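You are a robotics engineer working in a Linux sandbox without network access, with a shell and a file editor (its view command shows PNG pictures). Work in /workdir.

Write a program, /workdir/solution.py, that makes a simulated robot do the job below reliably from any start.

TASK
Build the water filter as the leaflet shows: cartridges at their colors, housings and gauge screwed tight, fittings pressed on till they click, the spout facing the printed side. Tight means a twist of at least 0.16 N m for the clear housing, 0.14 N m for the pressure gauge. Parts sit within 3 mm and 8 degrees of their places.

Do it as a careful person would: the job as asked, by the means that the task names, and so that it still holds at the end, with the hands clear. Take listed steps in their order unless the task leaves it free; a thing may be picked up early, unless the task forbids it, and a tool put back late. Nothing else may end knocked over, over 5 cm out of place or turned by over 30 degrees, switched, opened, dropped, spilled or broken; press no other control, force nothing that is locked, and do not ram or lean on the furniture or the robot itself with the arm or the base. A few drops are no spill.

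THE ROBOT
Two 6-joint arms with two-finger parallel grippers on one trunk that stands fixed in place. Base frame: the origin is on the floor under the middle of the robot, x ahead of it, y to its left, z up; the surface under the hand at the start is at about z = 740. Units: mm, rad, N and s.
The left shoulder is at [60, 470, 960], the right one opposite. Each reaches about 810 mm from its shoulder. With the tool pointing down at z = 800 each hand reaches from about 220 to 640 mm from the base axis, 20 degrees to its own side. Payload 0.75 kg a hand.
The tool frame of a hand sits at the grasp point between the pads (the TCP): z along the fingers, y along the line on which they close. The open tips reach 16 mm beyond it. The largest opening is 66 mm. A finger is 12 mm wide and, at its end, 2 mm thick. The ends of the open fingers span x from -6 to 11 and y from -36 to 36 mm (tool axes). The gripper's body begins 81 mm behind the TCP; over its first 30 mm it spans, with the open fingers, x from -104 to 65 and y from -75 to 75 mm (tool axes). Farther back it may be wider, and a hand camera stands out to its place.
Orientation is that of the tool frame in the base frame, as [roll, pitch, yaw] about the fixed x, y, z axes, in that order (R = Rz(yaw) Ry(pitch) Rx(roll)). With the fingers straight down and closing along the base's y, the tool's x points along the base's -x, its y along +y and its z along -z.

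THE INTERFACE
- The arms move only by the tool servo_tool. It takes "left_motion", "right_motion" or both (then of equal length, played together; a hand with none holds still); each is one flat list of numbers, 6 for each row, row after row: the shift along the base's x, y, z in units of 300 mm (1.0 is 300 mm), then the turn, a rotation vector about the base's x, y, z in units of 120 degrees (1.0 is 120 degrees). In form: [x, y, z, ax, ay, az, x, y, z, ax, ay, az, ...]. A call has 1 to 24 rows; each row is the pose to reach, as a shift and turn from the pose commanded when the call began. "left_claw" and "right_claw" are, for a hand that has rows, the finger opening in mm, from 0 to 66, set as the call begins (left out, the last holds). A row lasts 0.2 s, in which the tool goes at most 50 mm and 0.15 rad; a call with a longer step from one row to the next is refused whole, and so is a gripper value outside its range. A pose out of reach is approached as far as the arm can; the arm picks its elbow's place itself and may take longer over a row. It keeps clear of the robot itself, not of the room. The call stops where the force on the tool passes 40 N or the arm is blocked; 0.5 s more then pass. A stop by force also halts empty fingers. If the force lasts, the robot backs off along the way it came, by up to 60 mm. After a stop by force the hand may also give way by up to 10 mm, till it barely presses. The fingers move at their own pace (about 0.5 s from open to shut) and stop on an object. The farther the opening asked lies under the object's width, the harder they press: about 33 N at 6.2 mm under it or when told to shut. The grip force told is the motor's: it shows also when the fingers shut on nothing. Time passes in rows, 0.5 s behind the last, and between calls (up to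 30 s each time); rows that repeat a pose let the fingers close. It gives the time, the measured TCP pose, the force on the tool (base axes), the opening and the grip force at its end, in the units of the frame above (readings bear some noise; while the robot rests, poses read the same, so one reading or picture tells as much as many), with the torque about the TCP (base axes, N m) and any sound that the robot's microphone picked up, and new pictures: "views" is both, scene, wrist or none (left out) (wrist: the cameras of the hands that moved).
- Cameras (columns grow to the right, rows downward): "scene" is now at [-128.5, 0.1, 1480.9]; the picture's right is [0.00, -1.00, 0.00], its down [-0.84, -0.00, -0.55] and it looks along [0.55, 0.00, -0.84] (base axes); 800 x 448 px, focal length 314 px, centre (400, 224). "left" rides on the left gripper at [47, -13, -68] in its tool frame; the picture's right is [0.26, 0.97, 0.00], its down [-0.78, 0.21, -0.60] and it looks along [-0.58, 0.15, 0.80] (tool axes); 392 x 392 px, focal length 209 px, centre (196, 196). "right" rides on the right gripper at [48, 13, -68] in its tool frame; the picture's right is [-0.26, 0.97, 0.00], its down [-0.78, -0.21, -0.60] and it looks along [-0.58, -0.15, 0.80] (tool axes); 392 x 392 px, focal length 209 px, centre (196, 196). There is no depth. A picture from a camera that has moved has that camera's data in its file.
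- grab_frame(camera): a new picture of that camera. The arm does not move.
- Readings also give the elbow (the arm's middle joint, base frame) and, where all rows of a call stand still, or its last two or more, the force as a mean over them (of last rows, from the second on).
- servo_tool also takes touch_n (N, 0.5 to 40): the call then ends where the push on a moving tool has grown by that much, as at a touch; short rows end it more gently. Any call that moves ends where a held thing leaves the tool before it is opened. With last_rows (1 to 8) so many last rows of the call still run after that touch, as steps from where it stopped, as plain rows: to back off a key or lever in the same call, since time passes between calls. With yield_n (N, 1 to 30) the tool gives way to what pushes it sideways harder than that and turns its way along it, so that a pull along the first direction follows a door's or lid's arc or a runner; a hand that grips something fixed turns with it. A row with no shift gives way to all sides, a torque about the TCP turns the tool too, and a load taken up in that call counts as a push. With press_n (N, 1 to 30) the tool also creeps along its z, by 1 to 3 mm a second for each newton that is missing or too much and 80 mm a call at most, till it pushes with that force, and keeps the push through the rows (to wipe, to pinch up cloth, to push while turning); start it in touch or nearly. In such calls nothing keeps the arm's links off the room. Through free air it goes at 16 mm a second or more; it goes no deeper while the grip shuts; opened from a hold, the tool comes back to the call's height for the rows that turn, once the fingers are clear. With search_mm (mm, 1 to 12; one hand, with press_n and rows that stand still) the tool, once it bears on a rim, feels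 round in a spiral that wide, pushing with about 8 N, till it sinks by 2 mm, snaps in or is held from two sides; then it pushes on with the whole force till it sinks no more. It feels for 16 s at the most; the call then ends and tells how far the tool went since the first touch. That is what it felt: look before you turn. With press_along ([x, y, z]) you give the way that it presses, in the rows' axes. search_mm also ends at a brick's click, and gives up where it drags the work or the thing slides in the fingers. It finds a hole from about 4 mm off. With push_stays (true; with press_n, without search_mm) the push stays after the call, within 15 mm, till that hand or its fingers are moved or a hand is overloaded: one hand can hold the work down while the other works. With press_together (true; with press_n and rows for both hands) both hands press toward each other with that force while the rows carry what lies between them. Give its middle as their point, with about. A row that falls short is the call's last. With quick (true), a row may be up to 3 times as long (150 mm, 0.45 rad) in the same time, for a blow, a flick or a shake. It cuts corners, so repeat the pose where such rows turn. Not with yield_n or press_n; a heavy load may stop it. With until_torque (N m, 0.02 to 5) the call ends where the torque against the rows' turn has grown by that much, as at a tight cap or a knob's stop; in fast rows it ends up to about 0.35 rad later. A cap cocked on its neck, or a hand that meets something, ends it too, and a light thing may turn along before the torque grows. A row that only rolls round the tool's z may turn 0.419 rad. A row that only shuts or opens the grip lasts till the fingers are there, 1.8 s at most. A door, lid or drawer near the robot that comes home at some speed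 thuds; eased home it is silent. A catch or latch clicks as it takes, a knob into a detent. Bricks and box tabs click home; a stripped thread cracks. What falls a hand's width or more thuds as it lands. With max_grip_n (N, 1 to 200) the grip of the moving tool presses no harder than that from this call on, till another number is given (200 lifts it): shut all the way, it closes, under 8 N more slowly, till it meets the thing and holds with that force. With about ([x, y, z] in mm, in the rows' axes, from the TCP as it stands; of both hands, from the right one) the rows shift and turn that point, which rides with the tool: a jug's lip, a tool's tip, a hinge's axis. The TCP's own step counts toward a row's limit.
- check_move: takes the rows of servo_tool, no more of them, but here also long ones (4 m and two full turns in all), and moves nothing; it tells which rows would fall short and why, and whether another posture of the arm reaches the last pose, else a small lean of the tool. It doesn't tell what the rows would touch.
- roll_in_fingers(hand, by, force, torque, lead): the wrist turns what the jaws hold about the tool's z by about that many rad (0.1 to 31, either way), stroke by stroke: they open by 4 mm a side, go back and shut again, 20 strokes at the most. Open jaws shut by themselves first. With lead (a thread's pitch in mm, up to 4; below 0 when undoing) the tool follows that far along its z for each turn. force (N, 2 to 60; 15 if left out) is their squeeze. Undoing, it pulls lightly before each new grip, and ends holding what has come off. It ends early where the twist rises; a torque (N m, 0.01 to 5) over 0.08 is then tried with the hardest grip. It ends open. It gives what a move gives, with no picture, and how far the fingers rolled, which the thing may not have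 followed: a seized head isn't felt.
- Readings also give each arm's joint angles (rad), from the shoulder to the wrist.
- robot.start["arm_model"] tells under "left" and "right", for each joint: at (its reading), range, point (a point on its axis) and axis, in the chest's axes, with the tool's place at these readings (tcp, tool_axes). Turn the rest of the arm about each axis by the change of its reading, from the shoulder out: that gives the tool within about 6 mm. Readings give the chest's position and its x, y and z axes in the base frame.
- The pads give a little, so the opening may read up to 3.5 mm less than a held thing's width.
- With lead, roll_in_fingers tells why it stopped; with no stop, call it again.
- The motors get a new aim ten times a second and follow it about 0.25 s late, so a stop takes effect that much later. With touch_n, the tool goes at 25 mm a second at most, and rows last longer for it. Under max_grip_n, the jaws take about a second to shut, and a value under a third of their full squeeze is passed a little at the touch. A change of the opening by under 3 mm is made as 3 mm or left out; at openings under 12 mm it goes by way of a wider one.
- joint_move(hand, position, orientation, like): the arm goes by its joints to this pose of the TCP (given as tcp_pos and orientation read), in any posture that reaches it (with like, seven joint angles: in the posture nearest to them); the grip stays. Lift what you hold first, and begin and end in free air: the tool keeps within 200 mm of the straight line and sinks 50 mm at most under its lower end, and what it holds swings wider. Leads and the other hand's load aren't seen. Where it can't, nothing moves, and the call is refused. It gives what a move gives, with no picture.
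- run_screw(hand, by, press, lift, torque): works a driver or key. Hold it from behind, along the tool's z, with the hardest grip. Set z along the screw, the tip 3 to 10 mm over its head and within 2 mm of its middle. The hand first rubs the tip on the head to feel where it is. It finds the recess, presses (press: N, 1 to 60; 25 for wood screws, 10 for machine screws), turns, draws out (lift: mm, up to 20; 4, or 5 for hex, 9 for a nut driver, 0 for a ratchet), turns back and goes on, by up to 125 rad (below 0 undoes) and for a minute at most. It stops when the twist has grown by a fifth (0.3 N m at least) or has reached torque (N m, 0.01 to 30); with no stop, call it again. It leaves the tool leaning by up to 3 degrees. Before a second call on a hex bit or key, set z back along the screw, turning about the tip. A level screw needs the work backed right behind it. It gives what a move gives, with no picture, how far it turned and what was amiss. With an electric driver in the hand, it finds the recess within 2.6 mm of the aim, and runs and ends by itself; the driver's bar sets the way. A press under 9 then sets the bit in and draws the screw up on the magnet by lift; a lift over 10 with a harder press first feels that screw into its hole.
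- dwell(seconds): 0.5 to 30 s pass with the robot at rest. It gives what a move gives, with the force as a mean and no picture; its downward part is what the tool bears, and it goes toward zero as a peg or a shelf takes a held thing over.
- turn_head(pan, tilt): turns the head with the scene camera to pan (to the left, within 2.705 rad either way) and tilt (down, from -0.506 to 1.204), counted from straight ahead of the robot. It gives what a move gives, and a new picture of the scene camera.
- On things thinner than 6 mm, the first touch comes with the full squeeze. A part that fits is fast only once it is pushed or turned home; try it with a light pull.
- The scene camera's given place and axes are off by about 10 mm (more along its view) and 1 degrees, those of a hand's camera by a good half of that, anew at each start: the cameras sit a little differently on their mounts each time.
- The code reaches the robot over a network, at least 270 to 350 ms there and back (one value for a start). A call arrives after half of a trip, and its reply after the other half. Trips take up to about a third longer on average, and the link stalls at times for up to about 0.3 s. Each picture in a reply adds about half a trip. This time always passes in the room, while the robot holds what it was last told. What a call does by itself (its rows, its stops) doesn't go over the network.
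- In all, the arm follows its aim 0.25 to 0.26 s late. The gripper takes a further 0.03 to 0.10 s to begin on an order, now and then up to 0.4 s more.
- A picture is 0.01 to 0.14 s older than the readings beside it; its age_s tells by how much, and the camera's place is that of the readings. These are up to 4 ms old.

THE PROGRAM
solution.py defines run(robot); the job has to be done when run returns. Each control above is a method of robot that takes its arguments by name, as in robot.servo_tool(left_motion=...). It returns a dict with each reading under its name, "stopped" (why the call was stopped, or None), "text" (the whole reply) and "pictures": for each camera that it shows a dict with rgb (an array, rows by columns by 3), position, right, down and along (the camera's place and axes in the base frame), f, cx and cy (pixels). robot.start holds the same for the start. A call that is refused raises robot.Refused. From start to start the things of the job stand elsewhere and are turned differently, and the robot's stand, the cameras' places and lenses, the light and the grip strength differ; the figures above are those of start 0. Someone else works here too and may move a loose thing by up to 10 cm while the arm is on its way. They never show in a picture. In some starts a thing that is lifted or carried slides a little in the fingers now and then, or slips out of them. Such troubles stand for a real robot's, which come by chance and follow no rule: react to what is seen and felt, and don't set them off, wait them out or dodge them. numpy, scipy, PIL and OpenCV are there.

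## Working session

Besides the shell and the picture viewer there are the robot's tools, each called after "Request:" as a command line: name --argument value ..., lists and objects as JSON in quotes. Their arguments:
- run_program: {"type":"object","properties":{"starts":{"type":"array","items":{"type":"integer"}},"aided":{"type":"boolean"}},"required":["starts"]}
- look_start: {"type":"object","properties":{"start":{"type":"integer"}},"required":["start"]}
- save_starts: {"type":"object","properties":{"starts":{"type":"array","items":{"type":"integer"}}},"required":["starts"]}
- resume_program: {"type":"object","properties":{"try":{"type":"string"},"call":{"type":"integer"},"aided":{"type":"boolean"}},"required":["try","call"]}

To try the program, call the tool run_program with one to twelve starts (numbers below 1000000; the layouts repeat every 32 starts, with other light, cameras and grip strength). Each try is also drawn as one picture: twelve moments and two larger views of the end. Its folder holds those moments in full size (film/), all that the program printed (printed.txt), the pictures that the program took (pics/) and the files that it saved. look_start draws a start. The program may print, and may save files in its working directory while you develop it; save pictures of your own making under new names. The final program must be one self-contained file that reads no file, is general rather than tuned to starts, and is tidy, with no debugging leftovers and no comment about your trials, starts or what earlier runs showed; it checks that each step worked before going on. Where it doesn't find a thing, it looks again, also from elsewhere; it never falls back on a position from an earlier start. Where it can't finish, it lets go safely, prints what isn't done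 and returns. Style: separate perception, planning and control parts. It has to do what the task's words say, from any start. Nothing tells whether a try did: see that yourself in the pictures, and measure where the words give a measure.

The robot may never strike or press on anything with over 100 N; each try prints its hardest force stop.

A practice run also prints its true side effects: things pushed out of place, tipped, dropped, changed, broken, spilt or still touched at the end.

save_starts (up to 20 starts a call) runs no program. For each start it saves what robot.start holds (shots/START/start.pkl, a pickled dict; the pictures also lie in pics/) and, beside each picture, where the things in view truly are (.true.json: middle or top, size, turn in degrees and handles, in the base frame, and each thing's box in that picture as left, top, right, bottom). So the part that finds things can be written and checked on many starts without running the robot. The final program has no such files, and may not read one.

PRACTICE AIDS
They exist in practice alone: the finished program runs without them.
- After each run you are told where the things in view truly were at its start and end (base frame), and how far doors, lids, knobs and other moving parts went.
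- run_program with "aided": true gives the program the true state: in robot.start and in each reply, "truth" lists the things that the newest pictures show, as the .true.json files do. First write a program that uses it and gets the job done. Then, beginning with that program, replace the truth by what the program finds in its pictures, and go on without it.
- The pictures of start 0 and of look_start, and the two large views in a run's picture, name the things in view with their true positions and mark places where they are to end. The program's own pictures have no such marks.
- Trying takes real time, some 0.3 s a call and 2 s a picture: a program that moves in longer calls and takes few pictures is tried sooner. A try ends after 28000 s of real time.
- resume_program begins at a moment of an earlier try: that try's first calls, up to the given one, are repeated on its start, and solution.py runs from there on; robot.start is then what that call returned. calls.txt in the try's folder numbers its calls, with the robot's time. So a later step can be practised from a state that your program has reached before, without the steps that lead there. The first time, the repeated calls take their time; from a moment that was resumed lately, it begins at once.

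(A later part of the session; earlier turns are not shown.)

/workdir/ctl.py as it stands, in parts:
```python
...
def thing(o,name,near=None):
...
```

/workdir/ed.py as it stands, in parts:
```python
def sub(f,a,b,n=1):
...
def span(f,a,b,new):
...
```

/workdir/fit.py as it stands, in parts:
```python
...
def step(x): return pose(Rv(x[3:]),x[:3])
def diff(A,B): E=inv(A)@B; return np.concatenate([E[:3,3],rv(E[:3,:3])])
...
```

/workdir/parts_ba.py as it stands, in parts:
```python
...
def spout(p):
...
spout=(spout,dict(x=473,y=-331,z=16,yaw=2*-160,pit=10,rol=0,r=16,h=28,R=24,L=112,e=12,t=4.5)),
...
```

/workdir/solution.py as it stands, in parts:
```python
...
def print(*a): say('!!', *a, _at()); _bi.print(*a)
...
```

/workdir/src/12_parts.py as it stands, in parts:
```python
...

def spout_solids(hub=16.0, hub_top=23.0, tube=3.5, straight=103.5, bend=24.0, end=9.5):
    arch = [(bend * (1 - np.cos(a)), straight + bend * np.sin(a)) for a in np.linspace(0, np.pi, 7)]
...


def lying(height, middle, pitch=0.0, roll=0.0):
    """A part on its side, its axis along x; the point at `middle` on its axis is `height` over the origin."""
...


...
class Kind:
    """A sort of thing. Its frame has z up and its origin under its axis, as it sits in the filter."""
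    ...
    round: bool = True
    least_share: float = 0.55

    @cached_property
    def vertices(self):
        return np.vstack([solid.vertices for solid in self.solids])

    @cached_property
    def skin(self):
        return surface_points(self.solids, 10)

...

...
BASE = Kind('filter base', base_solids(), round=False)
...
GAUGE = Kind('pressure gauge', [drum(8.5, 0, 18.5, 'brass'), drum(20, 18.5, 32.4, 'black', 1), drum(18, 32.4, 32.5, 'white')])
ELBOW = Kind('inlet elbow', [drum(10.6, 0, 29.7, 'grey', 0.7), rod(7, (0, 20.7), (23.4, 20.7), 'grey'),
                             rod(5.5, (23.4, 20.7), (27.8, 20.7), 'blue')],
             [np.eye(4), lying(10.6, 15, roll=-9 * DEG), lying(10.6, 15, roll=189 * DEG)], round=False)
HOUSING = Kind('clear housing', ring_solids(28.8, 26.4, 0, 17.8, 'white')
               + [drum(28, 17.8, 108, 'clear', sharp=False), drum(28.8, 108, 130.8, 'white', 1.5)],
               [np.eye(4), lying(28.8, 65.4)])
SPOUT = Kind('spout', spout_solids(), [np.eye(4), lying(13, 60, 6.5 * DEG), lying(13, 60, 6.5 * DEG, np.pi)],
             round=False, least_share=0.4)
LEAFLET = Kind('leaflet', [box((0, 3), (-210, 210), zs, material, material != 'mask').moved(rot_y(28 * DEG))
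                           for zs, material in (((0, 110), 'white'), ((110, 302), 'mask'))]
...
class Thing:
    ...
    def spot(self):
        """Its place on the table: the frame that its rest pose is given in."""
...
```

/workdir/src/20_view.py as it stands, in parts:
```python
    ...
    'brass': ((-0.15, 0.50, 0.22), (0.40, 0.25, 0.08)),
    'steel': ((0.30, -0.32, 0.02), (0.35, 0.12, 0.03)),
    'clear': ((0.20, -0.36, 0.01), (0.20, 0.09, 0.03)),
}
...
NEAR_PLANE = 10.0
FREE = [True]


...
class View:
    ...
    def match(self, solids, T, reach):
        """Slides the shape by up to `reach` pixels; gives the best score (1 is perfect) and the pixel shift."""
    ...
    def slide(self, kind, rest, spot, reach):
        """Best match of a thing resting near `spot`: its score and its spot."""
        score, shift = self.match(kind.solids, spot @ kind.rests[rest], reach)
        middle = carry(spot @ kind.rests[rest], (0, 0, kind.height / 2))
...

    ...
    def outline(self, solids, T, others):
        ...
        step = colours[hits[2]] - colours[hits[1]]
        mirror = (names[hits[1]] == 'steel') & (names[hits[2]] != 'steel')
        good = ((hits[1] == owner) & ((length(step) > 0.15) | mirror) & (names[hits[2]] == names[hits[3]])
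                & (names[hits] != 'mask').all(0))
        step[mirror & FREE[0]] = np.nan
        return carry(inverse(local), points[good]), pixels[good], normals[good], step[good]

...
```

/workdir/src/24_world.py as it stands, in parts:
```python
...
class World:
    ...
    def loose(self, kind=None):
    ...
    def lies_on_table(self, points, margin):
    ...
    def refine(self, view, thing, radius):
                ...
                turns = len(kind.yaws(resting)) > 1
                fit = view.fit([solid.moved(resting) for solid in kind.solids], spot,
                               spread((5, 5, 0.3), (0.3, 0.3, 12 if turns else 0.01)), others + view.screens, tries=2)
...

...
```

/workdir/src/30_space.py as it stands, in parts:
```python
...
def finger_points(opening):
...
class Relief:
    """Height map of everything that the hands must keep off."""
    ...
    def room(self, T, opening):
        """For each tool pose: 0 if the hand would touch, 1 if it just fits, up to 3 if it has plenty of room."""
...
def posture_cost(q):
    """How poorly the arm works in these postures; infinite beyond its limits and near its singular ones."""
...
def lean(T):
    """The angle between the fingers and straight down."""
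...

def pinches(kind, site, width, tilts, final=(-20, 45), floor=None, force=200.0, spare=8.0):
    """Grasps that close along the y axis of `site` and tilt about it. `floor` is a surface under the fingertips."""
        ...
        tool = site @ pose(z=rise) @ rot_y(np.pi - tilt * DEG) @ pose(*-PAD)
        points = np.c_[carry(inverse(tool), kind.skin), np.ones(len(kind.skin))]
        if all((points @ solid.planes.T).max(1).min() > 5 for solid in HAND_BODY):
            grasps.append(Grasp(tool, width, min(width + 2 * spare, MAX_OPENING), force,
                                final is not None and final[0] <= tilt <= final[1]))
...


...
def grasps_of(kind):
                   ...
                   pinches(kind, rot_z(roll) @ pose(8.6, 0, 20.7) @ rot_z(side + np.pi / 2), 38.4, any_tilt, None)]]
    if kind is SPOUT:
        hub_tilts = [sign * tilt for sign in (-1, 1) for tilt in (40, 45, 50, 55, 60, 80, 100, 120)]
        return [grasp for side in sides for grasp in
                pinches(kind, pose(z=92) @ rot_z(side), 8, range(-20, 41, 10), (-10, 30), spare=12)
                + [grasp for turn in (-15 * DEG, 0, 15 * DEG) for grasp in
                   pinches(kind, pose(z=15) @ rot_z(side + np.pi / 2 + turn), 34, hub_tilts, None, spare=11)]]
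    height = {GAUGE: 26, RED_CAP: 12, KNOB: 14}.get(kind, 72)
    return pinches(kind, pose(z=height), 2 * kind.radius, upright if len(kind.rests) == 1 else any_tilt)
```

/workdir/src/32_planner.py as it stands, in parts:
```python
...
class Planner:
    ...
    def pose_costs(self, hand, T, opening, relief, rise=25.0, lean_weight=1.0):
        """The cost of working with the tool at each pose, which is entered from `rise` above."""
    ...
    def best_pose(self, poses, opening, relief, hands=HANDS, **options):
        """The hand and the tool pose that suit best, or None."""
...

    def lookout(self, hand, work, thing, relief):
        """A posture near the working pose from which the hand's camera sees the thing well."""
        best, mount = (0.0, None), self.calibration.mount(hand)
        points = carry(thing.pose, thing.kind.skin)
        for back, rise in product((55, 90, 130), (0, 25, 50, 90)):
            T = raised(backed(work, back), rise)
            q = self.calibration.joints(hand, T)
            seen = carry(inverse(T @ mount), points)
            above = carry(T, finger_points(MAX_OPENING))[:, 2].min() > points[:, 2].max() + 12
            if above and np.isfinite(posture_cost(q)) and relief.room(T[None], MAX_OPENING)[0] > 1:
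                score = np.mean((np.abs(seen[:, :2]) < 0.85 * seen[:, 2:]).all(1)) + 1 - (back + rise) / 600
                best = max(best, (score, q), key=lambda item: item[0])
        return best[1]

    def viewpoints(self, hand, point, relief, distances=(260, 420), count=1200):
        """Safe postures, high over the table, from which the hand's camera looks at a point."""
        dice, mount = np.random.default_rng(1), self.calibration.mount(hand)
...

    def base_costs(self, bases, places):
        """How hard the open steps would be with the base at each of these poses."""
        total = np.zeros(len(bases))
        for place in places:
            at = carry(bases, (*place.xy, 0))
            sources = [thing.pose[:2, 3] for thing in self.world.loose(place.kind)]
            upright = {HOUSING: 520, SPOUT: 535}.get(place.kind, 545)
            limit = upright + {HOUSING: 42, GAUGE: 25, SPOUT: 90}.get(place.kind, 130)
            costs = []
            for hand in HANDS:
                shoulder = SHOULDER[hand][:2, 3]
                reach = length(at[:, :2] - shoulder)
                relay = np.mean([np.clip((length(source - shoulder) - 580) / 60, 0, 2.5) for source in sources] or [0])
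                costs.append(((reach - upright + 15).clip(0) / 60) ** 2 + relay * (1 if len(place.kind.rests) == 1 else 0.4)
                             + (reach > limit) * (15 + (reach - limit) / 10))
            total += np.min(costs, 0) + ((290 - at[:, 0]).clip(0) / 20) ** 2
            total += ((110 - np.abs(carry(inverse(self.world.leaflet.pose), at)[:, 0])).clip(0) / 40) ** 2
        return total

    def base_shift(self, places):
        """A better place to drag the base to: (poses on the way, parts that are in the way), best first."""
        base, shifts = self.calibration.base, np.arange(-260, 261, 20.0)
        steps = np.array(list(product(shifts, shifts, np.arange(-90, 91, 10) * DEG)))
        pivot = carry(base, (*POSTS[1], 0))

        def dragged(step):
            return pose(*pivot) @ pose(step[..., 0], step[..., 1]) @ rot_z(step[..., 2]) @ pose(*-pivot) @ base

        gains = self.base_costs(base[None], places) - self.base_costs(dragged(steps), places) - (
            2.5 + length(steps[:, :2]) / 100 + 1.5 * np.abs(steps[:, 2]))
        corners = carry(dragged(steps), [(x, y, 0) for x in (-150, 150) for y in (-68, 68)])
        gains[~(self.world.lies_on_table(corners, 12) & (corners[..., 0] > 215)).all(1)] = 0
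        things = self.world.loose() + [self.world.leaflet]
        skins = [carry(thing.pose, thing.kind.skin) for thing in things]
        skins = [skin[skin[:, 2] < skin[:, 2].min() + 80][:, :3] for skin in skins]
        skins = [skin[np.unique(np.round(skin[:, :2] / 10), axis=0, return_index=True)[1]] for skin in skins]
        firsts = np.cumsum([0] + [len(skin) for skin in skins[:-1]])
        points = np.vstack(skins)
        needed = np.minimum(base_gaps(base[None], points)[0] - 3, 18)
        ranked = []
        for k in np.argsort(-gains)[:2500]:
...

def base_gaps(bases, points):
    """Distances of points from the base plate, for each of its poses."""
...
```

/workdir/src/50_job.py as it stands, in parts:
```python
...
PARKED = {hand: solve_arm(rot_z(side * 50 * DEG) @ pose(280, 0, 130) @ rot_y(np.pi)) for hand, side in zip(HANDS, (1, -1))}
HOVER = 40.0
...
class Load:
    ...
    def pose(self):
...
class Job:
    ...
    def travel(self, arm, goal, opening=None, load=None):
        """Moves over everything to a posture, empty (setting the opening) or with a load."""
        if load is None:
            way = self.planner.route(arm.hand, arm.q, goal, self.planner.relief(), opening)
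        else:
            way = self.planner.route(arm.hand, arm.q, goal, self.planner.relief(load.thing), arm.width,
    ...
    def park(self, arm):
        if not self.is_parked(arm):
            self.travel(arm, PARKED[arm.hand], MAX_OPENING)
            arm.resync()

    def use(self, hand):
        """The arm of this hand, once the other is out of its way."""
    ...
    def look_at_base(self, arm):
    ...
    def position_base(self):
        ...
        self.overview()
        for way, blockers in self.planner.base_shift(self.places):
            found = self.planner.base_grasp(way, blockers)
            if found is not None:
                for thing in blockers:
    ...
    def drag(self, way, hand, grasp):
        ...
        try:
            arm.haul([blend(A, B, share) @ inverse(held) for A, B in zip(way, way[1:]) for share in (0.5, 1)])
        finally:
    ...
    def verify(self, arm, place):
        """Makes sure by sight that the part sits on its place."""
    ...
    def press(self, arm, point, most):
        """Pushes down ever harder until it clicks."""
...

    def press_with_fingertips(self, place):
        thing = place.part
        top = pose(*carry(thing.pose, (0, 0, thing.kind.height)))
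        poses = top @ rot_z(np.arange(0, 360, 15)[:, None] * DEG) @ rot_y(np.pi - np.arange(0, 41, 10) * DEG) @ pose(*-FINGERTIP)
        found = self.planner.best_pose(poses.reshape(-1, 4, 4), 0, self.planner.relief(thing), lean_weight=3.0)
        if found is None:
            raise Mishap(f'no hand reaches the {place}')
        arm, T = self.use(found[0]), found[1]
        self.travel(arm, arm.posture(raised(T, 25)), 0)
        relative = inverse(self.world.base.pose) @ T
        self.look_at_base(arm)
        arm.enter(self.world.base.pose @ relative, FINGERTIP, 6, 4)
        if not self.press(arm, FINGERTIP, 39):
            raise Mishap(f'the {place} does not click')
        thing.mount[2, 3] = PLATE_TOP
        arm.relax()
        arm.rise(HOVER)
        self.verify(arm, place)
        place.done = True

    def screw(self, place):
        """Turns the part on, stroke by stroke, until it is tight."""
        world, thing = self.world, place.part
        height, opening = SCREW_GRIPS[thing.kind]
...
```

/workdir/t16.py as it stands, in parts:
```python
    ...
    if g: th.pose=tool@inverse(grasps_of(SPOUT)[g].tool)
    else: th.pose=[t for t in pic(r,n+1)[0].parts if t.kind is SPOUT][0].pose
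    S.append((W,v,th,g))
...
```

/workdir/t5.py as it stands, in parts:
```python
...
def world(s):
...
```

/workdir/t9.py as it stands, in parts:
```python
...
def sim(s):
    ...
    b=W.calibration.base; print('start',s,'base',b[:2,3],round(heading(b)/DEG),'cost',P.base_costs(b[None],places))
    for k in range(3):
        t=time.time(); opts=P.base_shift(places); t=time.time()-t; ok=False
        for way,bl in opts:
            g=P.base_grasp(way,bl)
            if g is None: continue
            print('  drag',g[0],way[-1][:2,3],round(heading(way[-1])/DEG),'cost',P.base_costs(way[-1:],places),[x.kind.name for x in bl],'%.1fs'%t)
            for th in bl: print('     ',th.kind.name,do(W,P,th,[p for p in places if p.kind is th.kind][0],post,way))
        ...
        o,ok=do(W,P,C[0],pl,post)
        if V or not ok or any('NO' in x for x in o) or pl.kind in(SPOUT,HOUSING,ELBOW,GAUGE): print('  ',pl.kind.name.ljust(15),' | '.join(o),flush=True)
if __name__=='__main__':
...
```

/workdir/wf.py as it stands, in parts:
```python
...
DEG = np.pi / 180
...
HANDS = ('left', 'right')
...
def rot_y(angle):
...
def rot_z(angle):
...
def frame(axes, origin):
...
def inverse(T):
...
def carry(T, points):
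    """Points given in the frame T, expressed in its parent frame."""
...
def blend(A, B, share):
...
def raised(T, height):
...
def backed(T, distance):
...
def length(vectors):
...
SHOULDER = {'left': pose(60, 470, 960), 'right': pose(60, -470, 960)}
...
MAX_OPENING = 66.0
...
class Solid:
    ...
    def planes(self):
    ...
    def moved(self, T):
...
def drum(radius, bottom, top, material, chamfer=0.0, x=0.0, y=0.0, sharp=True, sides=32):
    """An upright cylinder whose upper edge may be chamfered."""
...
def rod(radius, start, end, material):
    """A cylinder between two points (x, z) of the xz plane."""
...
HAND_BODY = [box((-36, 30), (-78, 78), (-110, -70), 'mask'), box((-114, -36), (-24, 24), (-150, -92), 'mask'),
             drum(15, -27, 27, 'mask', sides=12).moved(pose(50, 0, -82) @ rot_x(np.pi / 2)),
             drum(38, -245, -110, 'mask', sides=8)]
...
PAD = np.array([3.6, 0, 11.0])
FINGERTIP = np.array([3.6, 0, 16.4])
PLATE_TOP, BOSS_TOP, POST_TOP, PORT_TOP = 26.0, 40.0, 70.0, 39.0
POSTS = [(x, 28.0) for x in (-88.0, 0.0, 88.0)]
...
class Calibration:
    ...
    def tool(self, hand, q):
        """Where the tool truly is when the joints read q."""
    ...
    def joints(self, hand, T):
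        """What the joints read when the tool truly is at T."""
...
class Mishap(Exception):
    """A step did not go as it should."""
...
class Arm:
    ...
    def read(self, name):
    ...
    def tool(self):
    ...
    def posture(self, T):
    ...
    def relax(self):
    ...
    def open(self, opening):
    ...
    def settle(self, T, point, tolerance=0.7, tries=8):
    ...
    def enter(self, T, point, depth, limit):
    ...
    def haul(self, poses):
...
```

View /workdir/v/a.png

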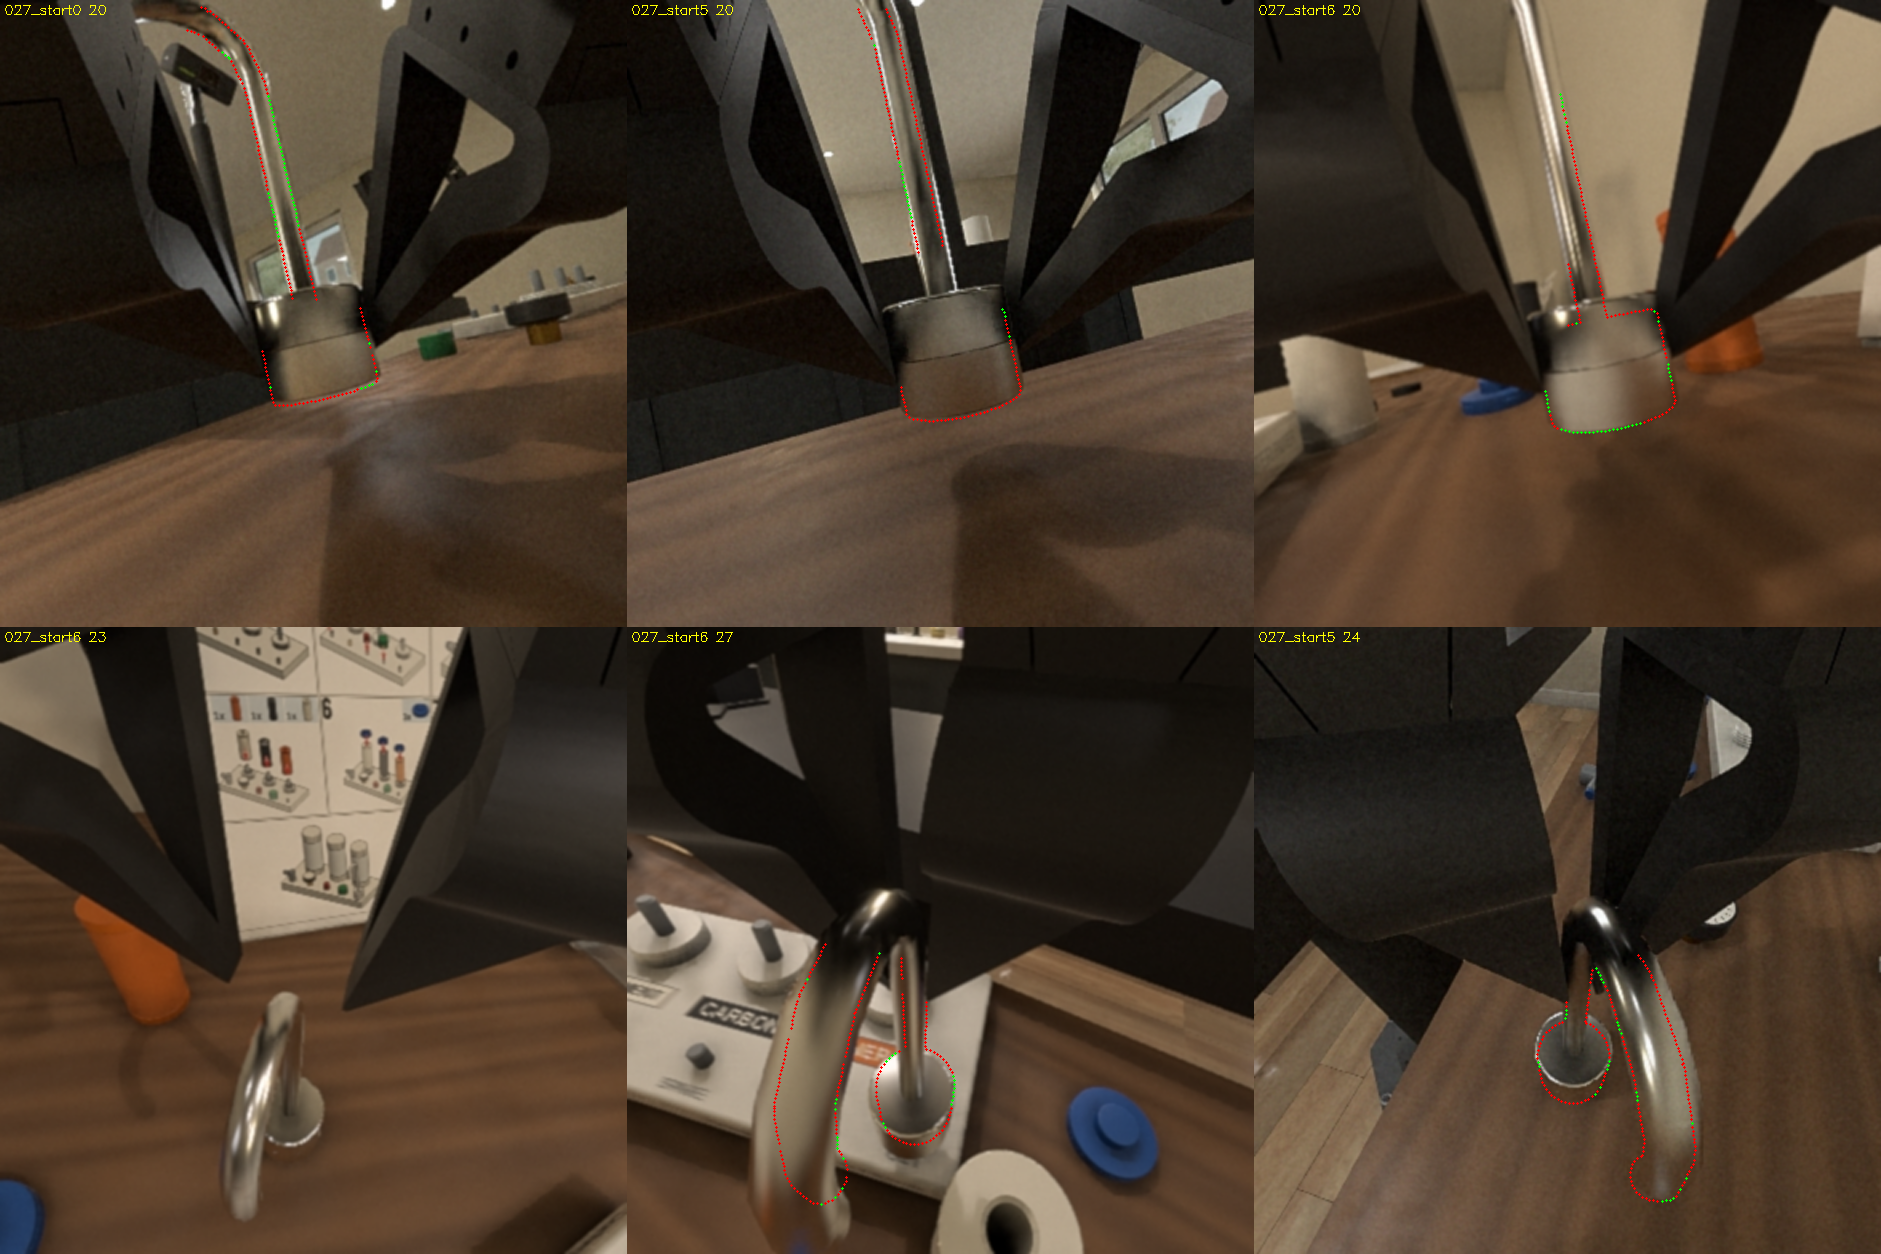

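```bash
cd /workdir && sed -i "s/    else: th.pose=\[t for t in pic(r,n+1)\[0\].parts if t.kind is SPOUT\]\[0\].pose/    else: W.refine(v,th,5)/" t16.py && python3 t16.py 17 26 4.5 103.5 24 9.5
```

```text
0.63 [-0.44 -0.21  0.24  2.18 -0.17 -1.01]
0.93 [ 0.05 -0.01  0.72  0.23 -1.01  0.04]
0.69 [-0.26  0.4   0.79 -0.02  2.17 -0.11]
0.52 [ 1.52 -0.14  1.09 -0.42  0.51 -0.06]
0.76 [-1.49  0.26  1.   -0.02  0.2   0.36]
0.66 [-0.08  1.84 -0.72  0.87  1.12  0.02]
0.71 [ 1.94 -0.49 -0.    0.11  0.09  2.65]
0.65 [ 2.89 -0.48 -0.02  0.16  0.06 -1.56]
0.66 [ 0.48 -0.    0.41 -0.05  2.04 -0.24]
0.61 [ 1.06 -0.05 -0.18  0.17 -1.04  0.01]
0.56 [-1.54  0.04  0.69 -0.07  3.84 -0.41]
0.87 [-1.43 -1.26  0.01  0.13 -0.11  1.19]
```

View /workdir/v/a.png

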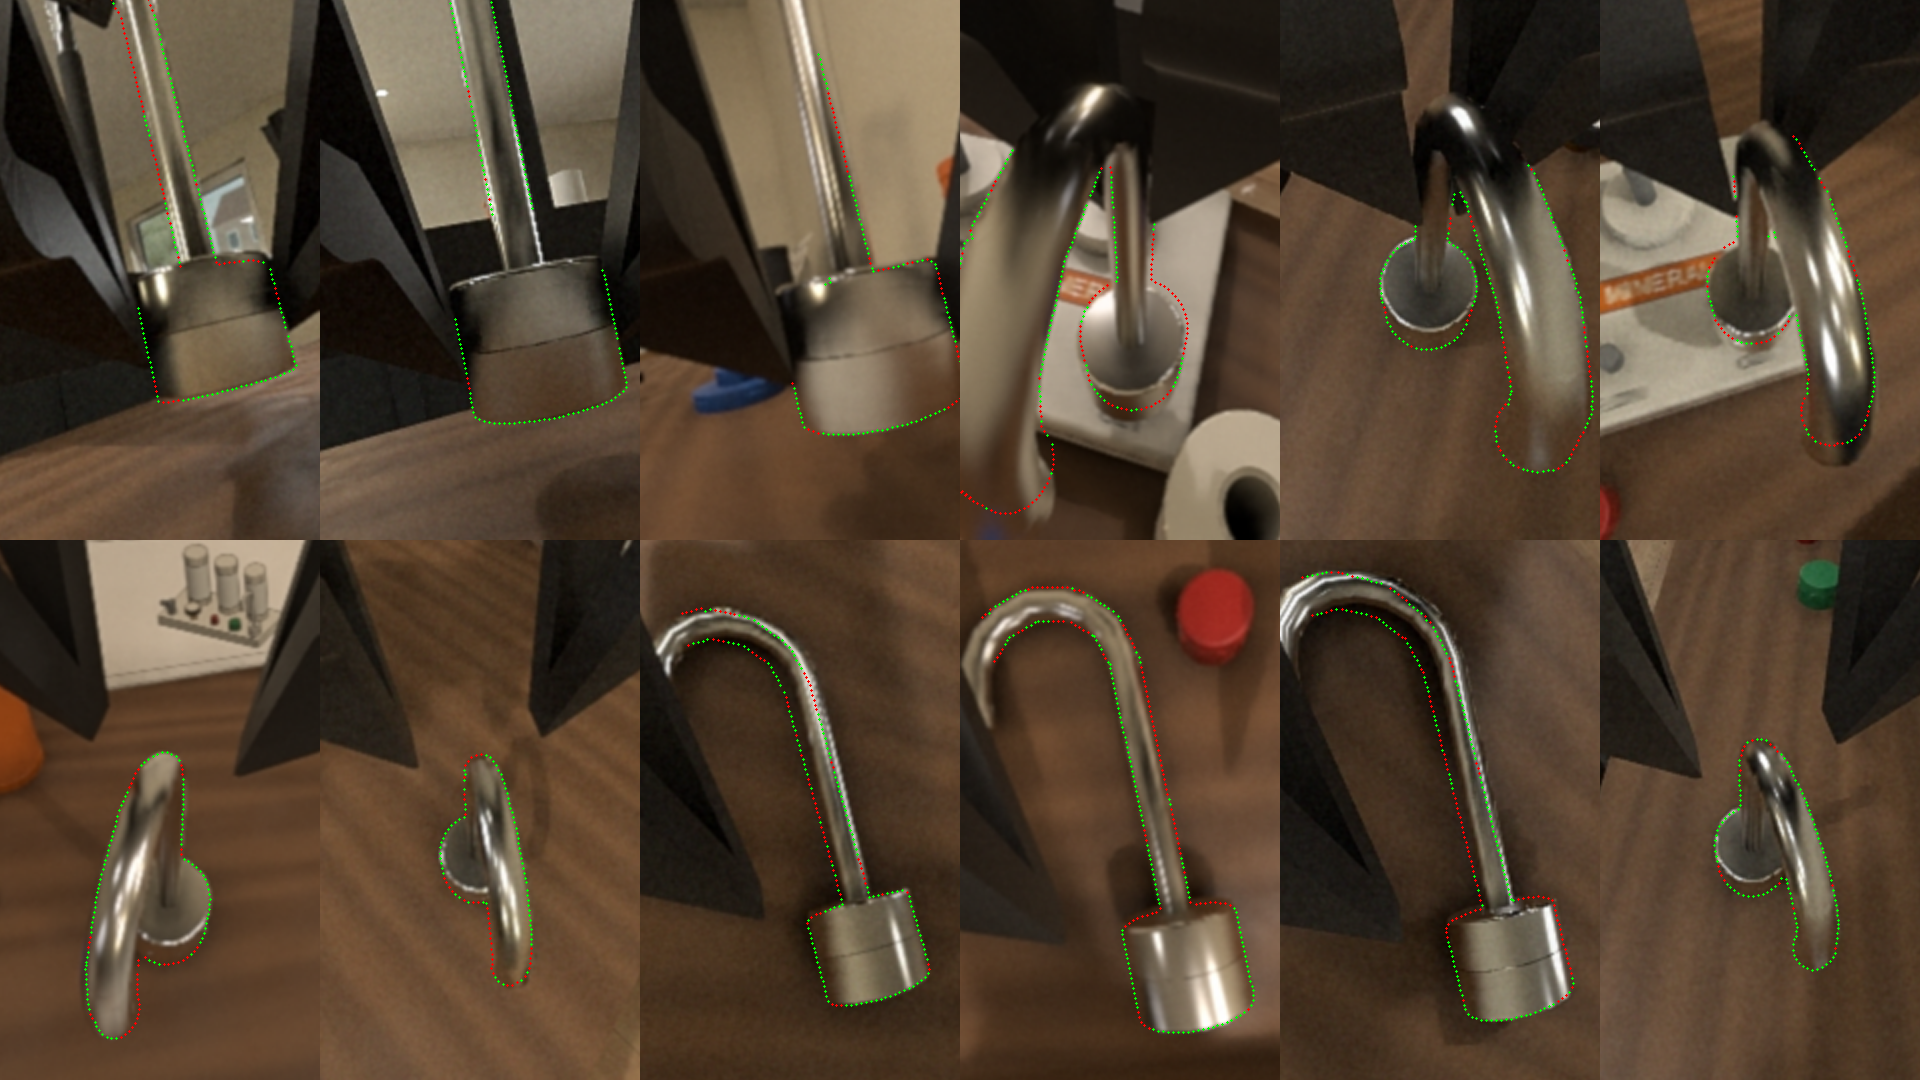

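```bash
cd /workdir && python3 - <<'E'
from ed import *
sub('20_view.py',"FREE = [True]\n","")
sub('20_view.py',"""        mirror = (names[hits[1]] == 'steel') & (names[hits[2]] != 'steel')
""","""        mirror = (names[hits[1]] == 'mirror') & (names[hits[2]] != 'mirror')
""")
sub('20_view.py',"step[mirror & FREE[0]] = np.nan","step[mirror] = np.nan")
sub('20_view.py',"""and the colour step across them.\"\"\"""","""and the colour step across them.

        At the edge of a mirror the step is not known beforehand (NaN).
        \"\"\"""")
sub('20_view.py',"    'steel': ((0.30, -0.32, 0.02), (0.35, 0.12, 0.03)),\n","    'gleam': ((0.30, -0.32, 0.02), (0.35, 0.12, 0.03)),\n    'mirror': ((0.25, -0.30, 0.02), (0.40, 0.13, 0.03)),\n")
sub('20_view.py',"self.match(kind.solids, spot @ kind.rests[rest], reach)","self.match(kind.look(rest), spot @ kind.rests[rest], reach)")
sub('24_world.py',"[solid.moved(resting) for solid in kind.solids]","[solid.moved(resting) for solid in kind.look(rest)]")
span('12_parts.py',"def spout_solids(","def lying(",'''def spout_solids(hub, hub_top, tube, material):
    arch = [(24 * (1 - np.cos(a)), 103.5 + 24 * np.sin(a)) for a in np.linspace(0, np.pi, 7)]
    line = [(0, hub_top)] + arch + [(48, 94)]
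    return [drum(hub, 0, hub_top, material, 1)] + [rod(tube, a, b, material) for a, b in zip(line, line[1:])]


''')
sub('12_parts.py',"""    least_share: float = 0.55

""","""    least_share: float = 0.55
    gleam: list = None

    def look(self, rest):
        \"\"\"The solids that show in a picture: of a mirror lying on the table only what reflects the room.\"\"\"
        return self.gleam if self.gleam and rest else self.solids

""")
span('12_parts.py',"SPOUT = Kind(","LEAFLET =","""SPOUT = Kind('spout', spout_solids(17, HUB_TOP, 4.5, 'mirror'),
             [np.eye(4), lying(13, 60, 6.5 * DEG), lying(13, 60, 6.5 * DEG, np.pi)],
             round=False, least_share=0.4, gleam=spout_solids(16, 23, 3.5, 'gleam'))
""")
sub('12_parts.py',"def spout_solids(","HUB_TOP = 26.0\n\n\ndef spout_solids(")
span('30_space.py',"    if kind is SPOUT:","    height = {GAUGE",'''    if kind is SPOUT:
        tilts = [sign * tilt for sign in (-1, 1) for tilt in (45, 50, 55, 70, 85, 100, 115)]
        return [grasp for turn in range(0, 360, 15) for grasp in
                pinches(kind, pose(z=15) @ rot_z(turn * DEG), 34, tilts if turn % 180 in (75, 90, 105) else (45, 50), (40, 55), spare=11)]
''')
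sub('30_space.py',"""        points = np.c_[carry(inverse(tool), kind.skin), np.ones(len(kind.skin))]
        if all((points @ solid.planes.T).max(1).min() > 5 for solid in HAND_BODY):
""","""        if spares_hand(kind, tool):
""")
sub('30_space.py',"def pinches(",'''def spares_hand(kind, tool):
    """Whether the part stays clear of the hand's body when the tool is at this pose in the part's frame."""
    points = np.c_[carry(inverse(tool), kind.skin), np.ones(len(kind.skin))]
    return all((points @ solid.planes.T).max(1).min() > 5 for solid in HAND_BODY)


def pinches(''')
open('src/30_space.py','a').write('''

@cache
def pushes_of(kind):
    """Tool poses (part's frame) to push a fitting down with the fingertips, and the opening: they straddle a spout."""
    top, opening = (HUB_TOP, 13.0) if kind is SPOUT else (kind.height, 0.0)
    tools = [pose(z=top) @ rot_z(turn * DEG) @ rot_y(np.pi - tilt * DEG) @ pose(*-FINGERTIP) @ pose(4.9 * (tilt > 0))
             for turn in range(0, 360, 15) for tilt in (0, 10, 20, 30, 45, 50)]
    return np.array([tool for tool in tools if spares_hand(kind, tool)]), opening
''')
span('50_job.py',"    def press_with_fingertips(","    def screw(",'''    def press_with_fingertips(self, place):
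        thing, (tools, opening) = place.part, pushes_of(place.kind)
        found = self.planner.best_pose(thing.pose @ tools, opening, self.planner.relief(thing), lean_weight=3.0)
        if found is None:
            raise Mishap(f'no hand reaches the {place}')
        arm, relative = self.use(found[0]), inverse(self.world.base.pose) @ found[1]
        self.travel(arm, arm.posture(raised(backed(found[1], HOVER), 8)), opening)
        self.look_at_base(arm)
        T = self.world.base.pose @ relative
        arm.settle(raised(backed(T, HOVER), 8), FINGERTIP, 1.0, 4)
        arm.line(raised(T, 8), 6)
        arm.enter(T, FINGERTIP, 6, 4)
        clicked = self.press(arm, FINGERTIP, 39)
        arm.relax()
        arm.line(raised(arm.tool, 4))
        arm.line(backed(arm.tool, HOVER), 8)
        if not clicked:
            raise Mishap(f'the {place} does not click')
        thing.mount[2, 3] = PLATE_TOP
        self.verify(arm, place)
        place.done = True

''')
sub('50_job.py',"            self.travel(arm, PARKED[arm.hand], MAX_OPENING)\n","            self.travel(arm, PARKED[arm.hand])\n")
sub('50_job.py',"self.planner.relief(), opening)\n        else:","self.planner.relief(), max(opening or 0, arm.width))\n        else:")

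# planner: lookout from above, base shift with a weak grip
span('32_planner.py',"    def lookout(","    def viewpoints(",'''    def lookout(self, hand, work, thing, relief):
        """A posture near the working pose from which the hand's camera sees the thing well, from above."""
        best, mount = (-np.inf, None), self.calibration.mount(hand)
        points = carry(thing.pose, thing.kind.skin)
        for swing, back, rise in product((0, 25, 50), (55, 90, 130), (0, 25, 50, 90)):
            T = raised(backed(work @ rot_y(-swing * DEG), back), rise)
            q = self.calibration.joints(hand, T)
            seen, sight = carry(inverse(T @ mount), points), points.mean(0) - (T @ mount)[:3, 3]
            above = carry(T, finger_points(MAX_OPENING))[:, 2].min() > points[:, 2].max() + 12
            if above and np.isfinite(posture_cost(q)) and relief.room(T[None], MAX_OPENING)[0] > 1:
                score = (np.mean((np.abs(seen[:, :2]) < 0.85 * seen[:, 2:]).all(1)) - (back + rise + swing) / 600
                         + min(-sight[2] / length(sight), 0.85))
                best = max(best, (score, q), key=lambda item: item[0])
        return best[1]

''')
span('32_planner.py',"    def base_costs(","def base_gaps(",'''    def base_costs(self, bases, places):
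        """How hard the open steps would be with the base at each of these poses."""
        total = np.zeros(len(bases))
        for place in places:
            at = carry(bases, (*place.xy, 0))
            total += ((290 - at[:, 0]).clip(0) / 20) ** 2
            total += ((110 - np.abs(carry(inverse(self.world.leaflet.pose), at)[:, 0])).clip(0) / 40) ** 2
            if place.kind is SPOUT:
                tools = [grasp.tool for grasp in grasps_of(SPOUT) if grasp.final and grasp.tool[1, 2] < -0.7]
                poses, relief = bases[:, None] @ place.mount(place.release) @ tools, Relief(self.world.leaflet.pieces)
                total += 2 * np.min([self.pose_costs(hand, poses, 56, relief, 40, 0) for hand in HANDS], (0, 2)).clip(0, 25)
                continue
            sources = [thing.pose[:2, 3] for thing in self.world.loose(place.kind)]
            upright = 520 if place.kind is HOUSING else 545
            limit = upright + {HOUSING: 42, GAUGE: 25}.get(place.kind, 130)
            costs = []
            for hand in HANDS:
                shoulder = SHOULDER[hand][:2, 3]
                reach = length(at[:, :2] - shoulder)
                relay = np.mean([np.clip((length(source - shoulder) - 580) / 60, 0, 2.5) for source in sources] or [0])
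                costs.append(((reach - upright + 15).clip(0) / 60) ** 2 + relay * (1 if len(place.kind.rests) == 1 else 0.4)
                             + (reach > limit) * (15 + (reach - limit) / 10))
            total += np.min(costs, 0)
        corners = carry(bases, [(x, y, 0) for x in (-150, 150) for y in (-68, 68)])
        return np.where((self.world.lies_on_table(corners, 12) & (corners[..., 0] > 215)).all(1), total, 1e4)

    def base_drags(self, places):
        """Drags that bring the base to a better place, or nearer to one: (poses, parts in the way, posts to hold it by)."""
        base, shifts = self.calibration.base, np.arange(-260, 261, 20.0)
        steps = np.array(list(product(shifts, shifts, np.arange(-120, 121, 10) * DEG)))

        def dragged(step):
            return pose(step[..., 0], step[..., 1]) @ base @ rot_z(step[..., 2])

        def effort(step):
            return length(step[..., :2]) / 100 + 2.5 * np.abs(step[..., 2]) + 2 * step.any(-1)

        costs = self.base_costs(dragged(steps), places)
        goals = np.argsort(costs + effort(steps))[:150]
        onward = np.min([costs[goal] + 2 * effort(steps - steps[goal]) for goal in goals], 0)
        gains = min(costs[~steps.any(1)][0], 300) - np.minimum(costs, onward) - effort(steps)
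        holds = np.array([grip_torque(base, steps, post) < 0.3 for post in POSTS]).T
        gains[(costs >= 1e4) | ~holds.any(1) | ~steps.any(1)] = 0
        things = self.world.loose() + [self.world.leaflet]
        skins = [carry(thing.pose, thing.kind.skin) for thing in things]
        skins = [skin[skin[:, 2] < skin[:, 2].min() + 80][:, :3] for skin in skins]
        skins = [skin[np.unique(np.round(skin[:, :2] / 10), axis=0, return_index=True)[1]] for skin in skins]
        firsts = np.cumsum([0] + [len(skin) for skin in skins[:-1]])
        points = np.vstack(skins)
        needed = np.minimum(base_gaps(base[None], points)[0] - 3, 18)
        ranked = []
        for k in np.argsort(-gains)[:2500]:
            if gains[k] <= max([0] + sorted(item[0] for item in ranked)[-40:-39]):
                break
            way = dragged(steps[k] * np.linspace(0, 1, 9)[:, None])
            hit = np.add.reduceat((base_gaps(way, points) < needed).any(0), firsts) > 0
            blockers = [thing for thing, flag in zip(things, hit) if flag]
            if not hit[-1] and gains[k] > 3 * len(blockers):
                ranked.append((gains[k] - 3 * len(blockers), way, blockers, np.array(POSTS)[holds[k]]))
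        return [item[1:] for item in sorted(ranked, key=lambda item: -item[0])[:40]]

    def base_grasp(self, way, without, posts):
        """The hand and grasp to drag the base along these poses by the boss of one of the posts, or None."""
        grasps = [grasp for grasp in grasps_of(BASE) if length(carry(grasp.tool, PAD)[:2] - posts).min() < 1]
        tools = np.array([grasp.tool for grasp in grasps])
        here, around = self.relief(*without), self.relief(self.world.base, *without)
        costs = np.array([self.pose_costs(hand, way[0] @ tools, MAX_OPENING, here) for hand in HANDS])
        for h, hand in enumerate(HANDS):
            alive = np.flatnonzero(np.isfinite(costs[h]))
            poses = way[::2, None] @ tools[alive]
            costs[h, alive] += self.pose_costs(hand, poses, MAX_OPENING, around).mean(0)
            costs[h, alive[(np.abs(np.diff(self.calibration.joints(hand, poses), axis=0)) > 1).any((0, 2))]] = np.inf
        h, g = np.unravel_index(costs.argmin(), costs.shape)
        return (HANDS[h], grasps[g]) if np.isfinite(costs[h, g]) else None


def grip_torque(base, steps, post, gyration=95.0):
    """The most twist on a post's boss while the base is dragged by it, as a share of what turns the base on the spot."""
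    shares = []
    for progress in (0, 0.5, 1):
        lever = (base @ rot_z(progress * steps[:, 2]))[:, :2, :2] @ post
        moment = gyration * steps[:, 2] - (lever[:, 0] * steps[:, 1] - lever[:, 1] * steps[:, 0]) / gyration
        shares.append(np.abs(moment) / (length(steps * (1, 1, gyration)) + 1e-9))
    return np.max(shares, 0)


''')
sub('50_job.py',"""        for way, blockers in self.planner.base_shift(self.places):
            found = self.planner.base_grasp(way, blockers)
""","""        for way, blockers, posts in self.planner.base_drags(self.places):
            found = self.planner.base_grasp(way, blockers, posts)
""")
sub('50_job.py',"arm.haul([blend(A, B, share) @ inverse(held) for","arm.haul([raised(blend(A, B, share), 1.5) @ inverse(held) for")
s=open('t9.py').read()
s=s.replace("for k in range(3):","for k in range(8):").replace("P.base_shift(","P.base_drags(").replace("for way,bl in opts:","for way,bl,posts in opts:").replace("P.base_grasp(way,bl)","P.base_grasp(way,bl,posts)").replace("print('  drag',g[0],","print('  drag',g[0],carry(g[1].tool,PAD)[0].round(),").replace("pl.kind in(SPOUT,HOUSING,ELBOW,GAUGE)","pl.kind in(SPOUT,)")
open('t9.py','w').write(s)
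E
python3 -c "
from dv import *
G=grasps_of(SPOUT); print(len(G),[(round(np.arctan2(-g.tool[1,2],-g.tool[0,2])/DEG),round(lean(g.tool)/DEG)) for g in G if g.final]); print(len(pushes_of(SPOUT)[0]))"
(python3 t9.py q 0 1 2 3 4 5 6 > v/o1.txt 2>&1 &) ; sleep 2; python3 t9.py q 7 8 9 10 11 12 13 > v/o2.txt 2>&1; sleep 10; cat v/o1.txt v/o2.txt | cut -c1-200
```

```text
106 [(-180, 45), (-180, 50), (-165, 45), (-165, 50), (-150, 45), (-150, 50), (-135, 45), (-135, 50), (-120, 45), (-120, 50), (-105, 45), (-105, 50), (-105, 55), (-90, 45), (-90, 50), (-90, 55), (-75, 45), (-75, 50), (-75, 55), (-60, 45), (-60, 50), (-45, 50), (60, 50), (75, 45), (75, 50), (75, 55), (90, 45), (90, 50), (90, 55), (105, 45), (105, 50), (105, 55), (120, 45), (120, 50), (135, 45), (135, 50), (150, 45), (150, 50), (165, 45), (165, 50)]
49
start 0 base [436.98  56.94] -90 cost [57.98]
  drag left 0.0 [376.98 136.94] -80 cost [9.47] ['blue cap'] 2.9s
      blue cap (['l c2.6 z16 lean0>0 r0 (0s)'], True)
   clear housing   r c7.8 z9 lean17>10 r1 (2s) | l c4.6 z92 lean40>49 r0 NOR2 (1s) | l c0.0 z119 lean0>0 rNone (0s) | screw l 300
   clear housing   r c9.5 z9 lean30>0 r1 (2s) | l c4.9 z92 lean40>49 r0 NOR2 (1s) | l c0.4 z119 lean10>10 rNone (0s) | screw l 300
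   spout           r c9.4 z14 lean43>54 rNone (1s)
start 1 base [474.52 -20.44] 90 cost [66.35]
  drag right -88.0 [474.52 -40.44] 90 cost [79.94] [] 3.7s
  drag right -88.0 [454.52 -40.44] 80 cost [57.67] [] 3.5s
  drag right -88.0 [474.52 -20.44] 80 cost [80.7] [] 3.1s
  drag right -88.0 [454.52 -40.44] 80 cost [57.67] [] 3.0s
  drag right -88.0 [474.52 -20.44] 80 cost [80.7] [] 3.1s
  drag right -88.0 [454.52 -40.44] 80 cost [57.67] [] 3.1s
  drag right -88.0 [474.52 -20.44] 80 cost [80.7] [] 2.9s
  drag right -88.0 [454.52 -40.44] 80 cost [57.67] [] 3.0s
   blue cap        NONE
   spout           NONE
start 2 base [485.15  24.99] -12 cost [200.66]
  drag left 88.0 [445.15  64.99] 28 cost [96.92] [] 1.8s
  drag left -88.0 [445.15  44.99] 38 cost [81.01] [] 2.1s
  drag left 0.0 [425.15  24.99] 38 cost [63.29] [] 2.2s
  drag left 0.0 [445.15  44.99] 38 cost [81.01] [] 2.2s
  drag left 0.0 [425.15  24.99] 38 cost [63.29] [] 2.2s
  drag left 0.0 [445.15  44.99] 38 cost [81.01] [] 2.5s
  drag left 0.0 [425.15  24.99] 38 cost [63.29] [] 2.4s
  drag left 0.0 [445.15  44.99] 38 cost [81.01] [] 2.2s
   clear housing   NONE
   clear housing   NONE
   spout           NONE
start 3 base [426.57 -39.67] 175 cost [142.67]
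  drag right 88.0 [446.57  20.33] 145 cost [120.09] [] 3.0s
  drag right -88.0 [326.57  20.33] 85 cost [7.91] ['blue cap', 'inlet elbow'] 2.8s
      blue cap (['l c3.0 z16 lean9>9 r0 (0s)'], True)
      inlet elbow (['r c5.5 z20 lean50>40 r0 (1s)'], True)
   spout           r c12.7 z15 lean23>23 r1 (1s) | l c8.5 z14 lean43>54 rNone (1s)
start 4 base [522.18 123.13] -92 cost [80.87]
  drag left 0.0 [502.18 123.13] -92 cost [69.93] [] 2.5s
  drag left 0.0 [522.18 123.13] -92 cost [80.87] [] 2.6s
  drag left 0.0 [502.18 123.13] -92 cost [69.93] [] 2.7s
  drag left 0.0 [522.18 123.13] -92 cost [80.87] [] 2.7s
  drag left 0.0 [502.18 123.13] -92 cost [69.93] [] 2.5s
  drag left 0.0 [522.18 123.13] -92 cost [80.87] [] 2.7s
  drag left 0.0 [502.18 123.13] -92 cost [69.93] [] 2.7s
  drag left 0.0 [522.18 123.13] -92 cost [80.87] [] 2.8s
   clear housing   r c6.3 z119 lean40>50 r0 (1s) | l c1.3 z119 lean20>20 rNone (0s) | NOSCREW
   clear housing   NONE
   spout           NONE
start 5 base [494.54 155.95] 88 cost [48.71]
  drag left 0.0 [494.54 235.95] 88 cost [7.16] ['blue cap'] 2.1s
      blue cap (['l c2.6 z16 lean0>0 r0 (0s)'], True)
   spout           r c9.7 z15 lean3>3 r1 (2s) | l c7.3 z14 lean41>54 rNone (1s)
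start 6 base [371.28 -16.61] 120 cost [17.13]
  drag right -88.0 [311.28   3.39] 90 cost [10.14] [] 2.4s
   spout           r c12.9 z14 lean41>54 r0 (2s) | l c6.8 z14 lean50>50 rNone (1s)
start 7 base [407.11  -3.07] -90 cost [37.81]
  drag right 88.0 [407.11  16.93] -90 cost [35.96] [] 3.7s
  drag left 0.0 [387.11  -3.07] -90 cost [34.11] [] 3.6s
  drag left -88.0 [367.11 -43.07] -90 cost [14.64] [] 3.5s
   rubber seal     NONE
   clear housing   r c7.8 z92 lean24>70 r0 NOLOOK (1s) | l c1.0 z119 lean20>20 rNone (0s) | screw l 300
   spout           r c7.5 z14 lean41>54 rNone (1s)
start 8 base [488.4   49.22] 69 cost [82.9]
  drag left 0.0 [368.4   29.22] 69 cost [5.4] [] 1.9s
   spout           r c17.3 z14 lean41>54 r0 (1s) | r c11.7 z15 lean45>45 r0 (1s) | l c6.1 z15 lean45>45 rNone (1s)
start 9 base [498.96  -8.32] -176 cost [225.84]
  drag right 0.0 [478.96  31.68] -176 cost [201.13] [] 3.1s
  drag right 0.0 [458.96  31.68] -176 cost [136.12] [] 3.6s
  drag right 0.0 [478.96  31.68] -176 cost [201.13] [] 3.7s
  drag right 0.0 [458.96  31.68] -176 cost [136.12] [] 3.7s
  drag right 0.0 [478.96  31.68] -176 cost [201.13] [] 3.7s
  drag right 0.0 [458.96  31.68] -176 cost [136.12] [] 3.7s
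  drag right 0.0 [478.96  31.68] -176 cost [201.13] [] 3.8s
  drag right 0.0 [458.96  31.68] -176 cost [136.12] [] 3.7s
   inlet elbow     NONE
   pressure gauge  r c4.8 z26 lean0>0 r0 (0s) | l c1.0 z26 lean20>20 rNone (0s) | NOSCREW
   clear housing   NONE
   clear housing   NONE
  missing spout
start 10 base [442.68   0.31] 106 cost [64.36]
  drag left 0.0 [342.68  60.31] 86 cost [12.64] [] 2.0s
   blue cap        NONE
   spout           r c18.6 z14 lean41>54 r0 NOR2 (1s) | r c11.8 z15 lean45>45 r0 (1s) | l c5.5 z15 lean45>45 rNone (1s)
start 11 base [440.63  -2.58] -88 cost [48.79]
  drag right 0.0 [420.63  17.42] -88 cost [40.59] [] 2.8s
  drag left 0.0 [440.63  37.42] -88 cost [62.31] [] 2.7s
  drag left 0.0 [420.63  37.42] -88 cost [55.17] [] 3.0s
  drag left -88.0 [420.63  17.42] -88 cost [40.59] [] 2.8s
  drag left 0.0 [440.63  37.42] -88 cost [62.31] [] 2.9s
  drag left 0.0 [420.63  37.42] -88 cost [55.17] [] 2.9s
  drag left -88.0 [420.63  17.42] -88 cost [40.59] [] 2.8s
  drag left 0.0 [440.63  37.42] -88 cost [62.31] [] 2.8s
   clear housing   r c6.2 z32 lean40>50 r0 (1s) | l c1.1 z119 lean20>20 rNone (0s) | NOSCREW
   clear housing   r c8.8 z9 lean15>0 r1 (2s) | r c5.7 z62 lean40>50 r0 (1s) | r c1.1 z119 lean20>20 rNone (0s) | NOSCREW
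   spout           NONE
start 12 base [460.23  54.56] -90 cost [70.65]
  drag left -88.0 [460.23  74.56] -90 cost [69.78] [] 2.6s
  drag left -88.0 [460.23  94.56] -90 cost [66.47] [] 2.6s
  drag left 0.0 [400.23 174.56] -70 cost [13.28] ['orange cartridge'] 2.6s
      orange cartridge (['l c2.5 z72 lean0>0 r0 (0s)'], True)
   spout           r c7.4 z14 lean41>54 rNone (1s)
start 13 base [506.48   0.78] -90 cost [134.14]
  drag left -88.0 [506.48  20.78] -90 cost [115.25] [] 2.8s
  drag left -88.0 [506.48  40.78] -90 cost [112.38] [] 2.8s
  drag left -88.0 [506.48  20.78] -90 cost [115.25] [] 2.9s
  drag left -88.0 [506.48  40.78] -90 cost [112.38] [] 2.8s
  drag left -88.0 [506.48  20.78] -90 cost [115.25] [] 3.0s
  drag left -88.0 [506.48  40.78] -90 cost [112.38] [] 2.9s
  drag left -88.0 [506.48  20.78] -90 cost [115.25] [] 2.9s
  drag left -88.0 [506.48  40.78] -90 cost [112.38] [] 2.8s
   clear housing   NONE
   clear housing   NONE
   spout           NONE
```

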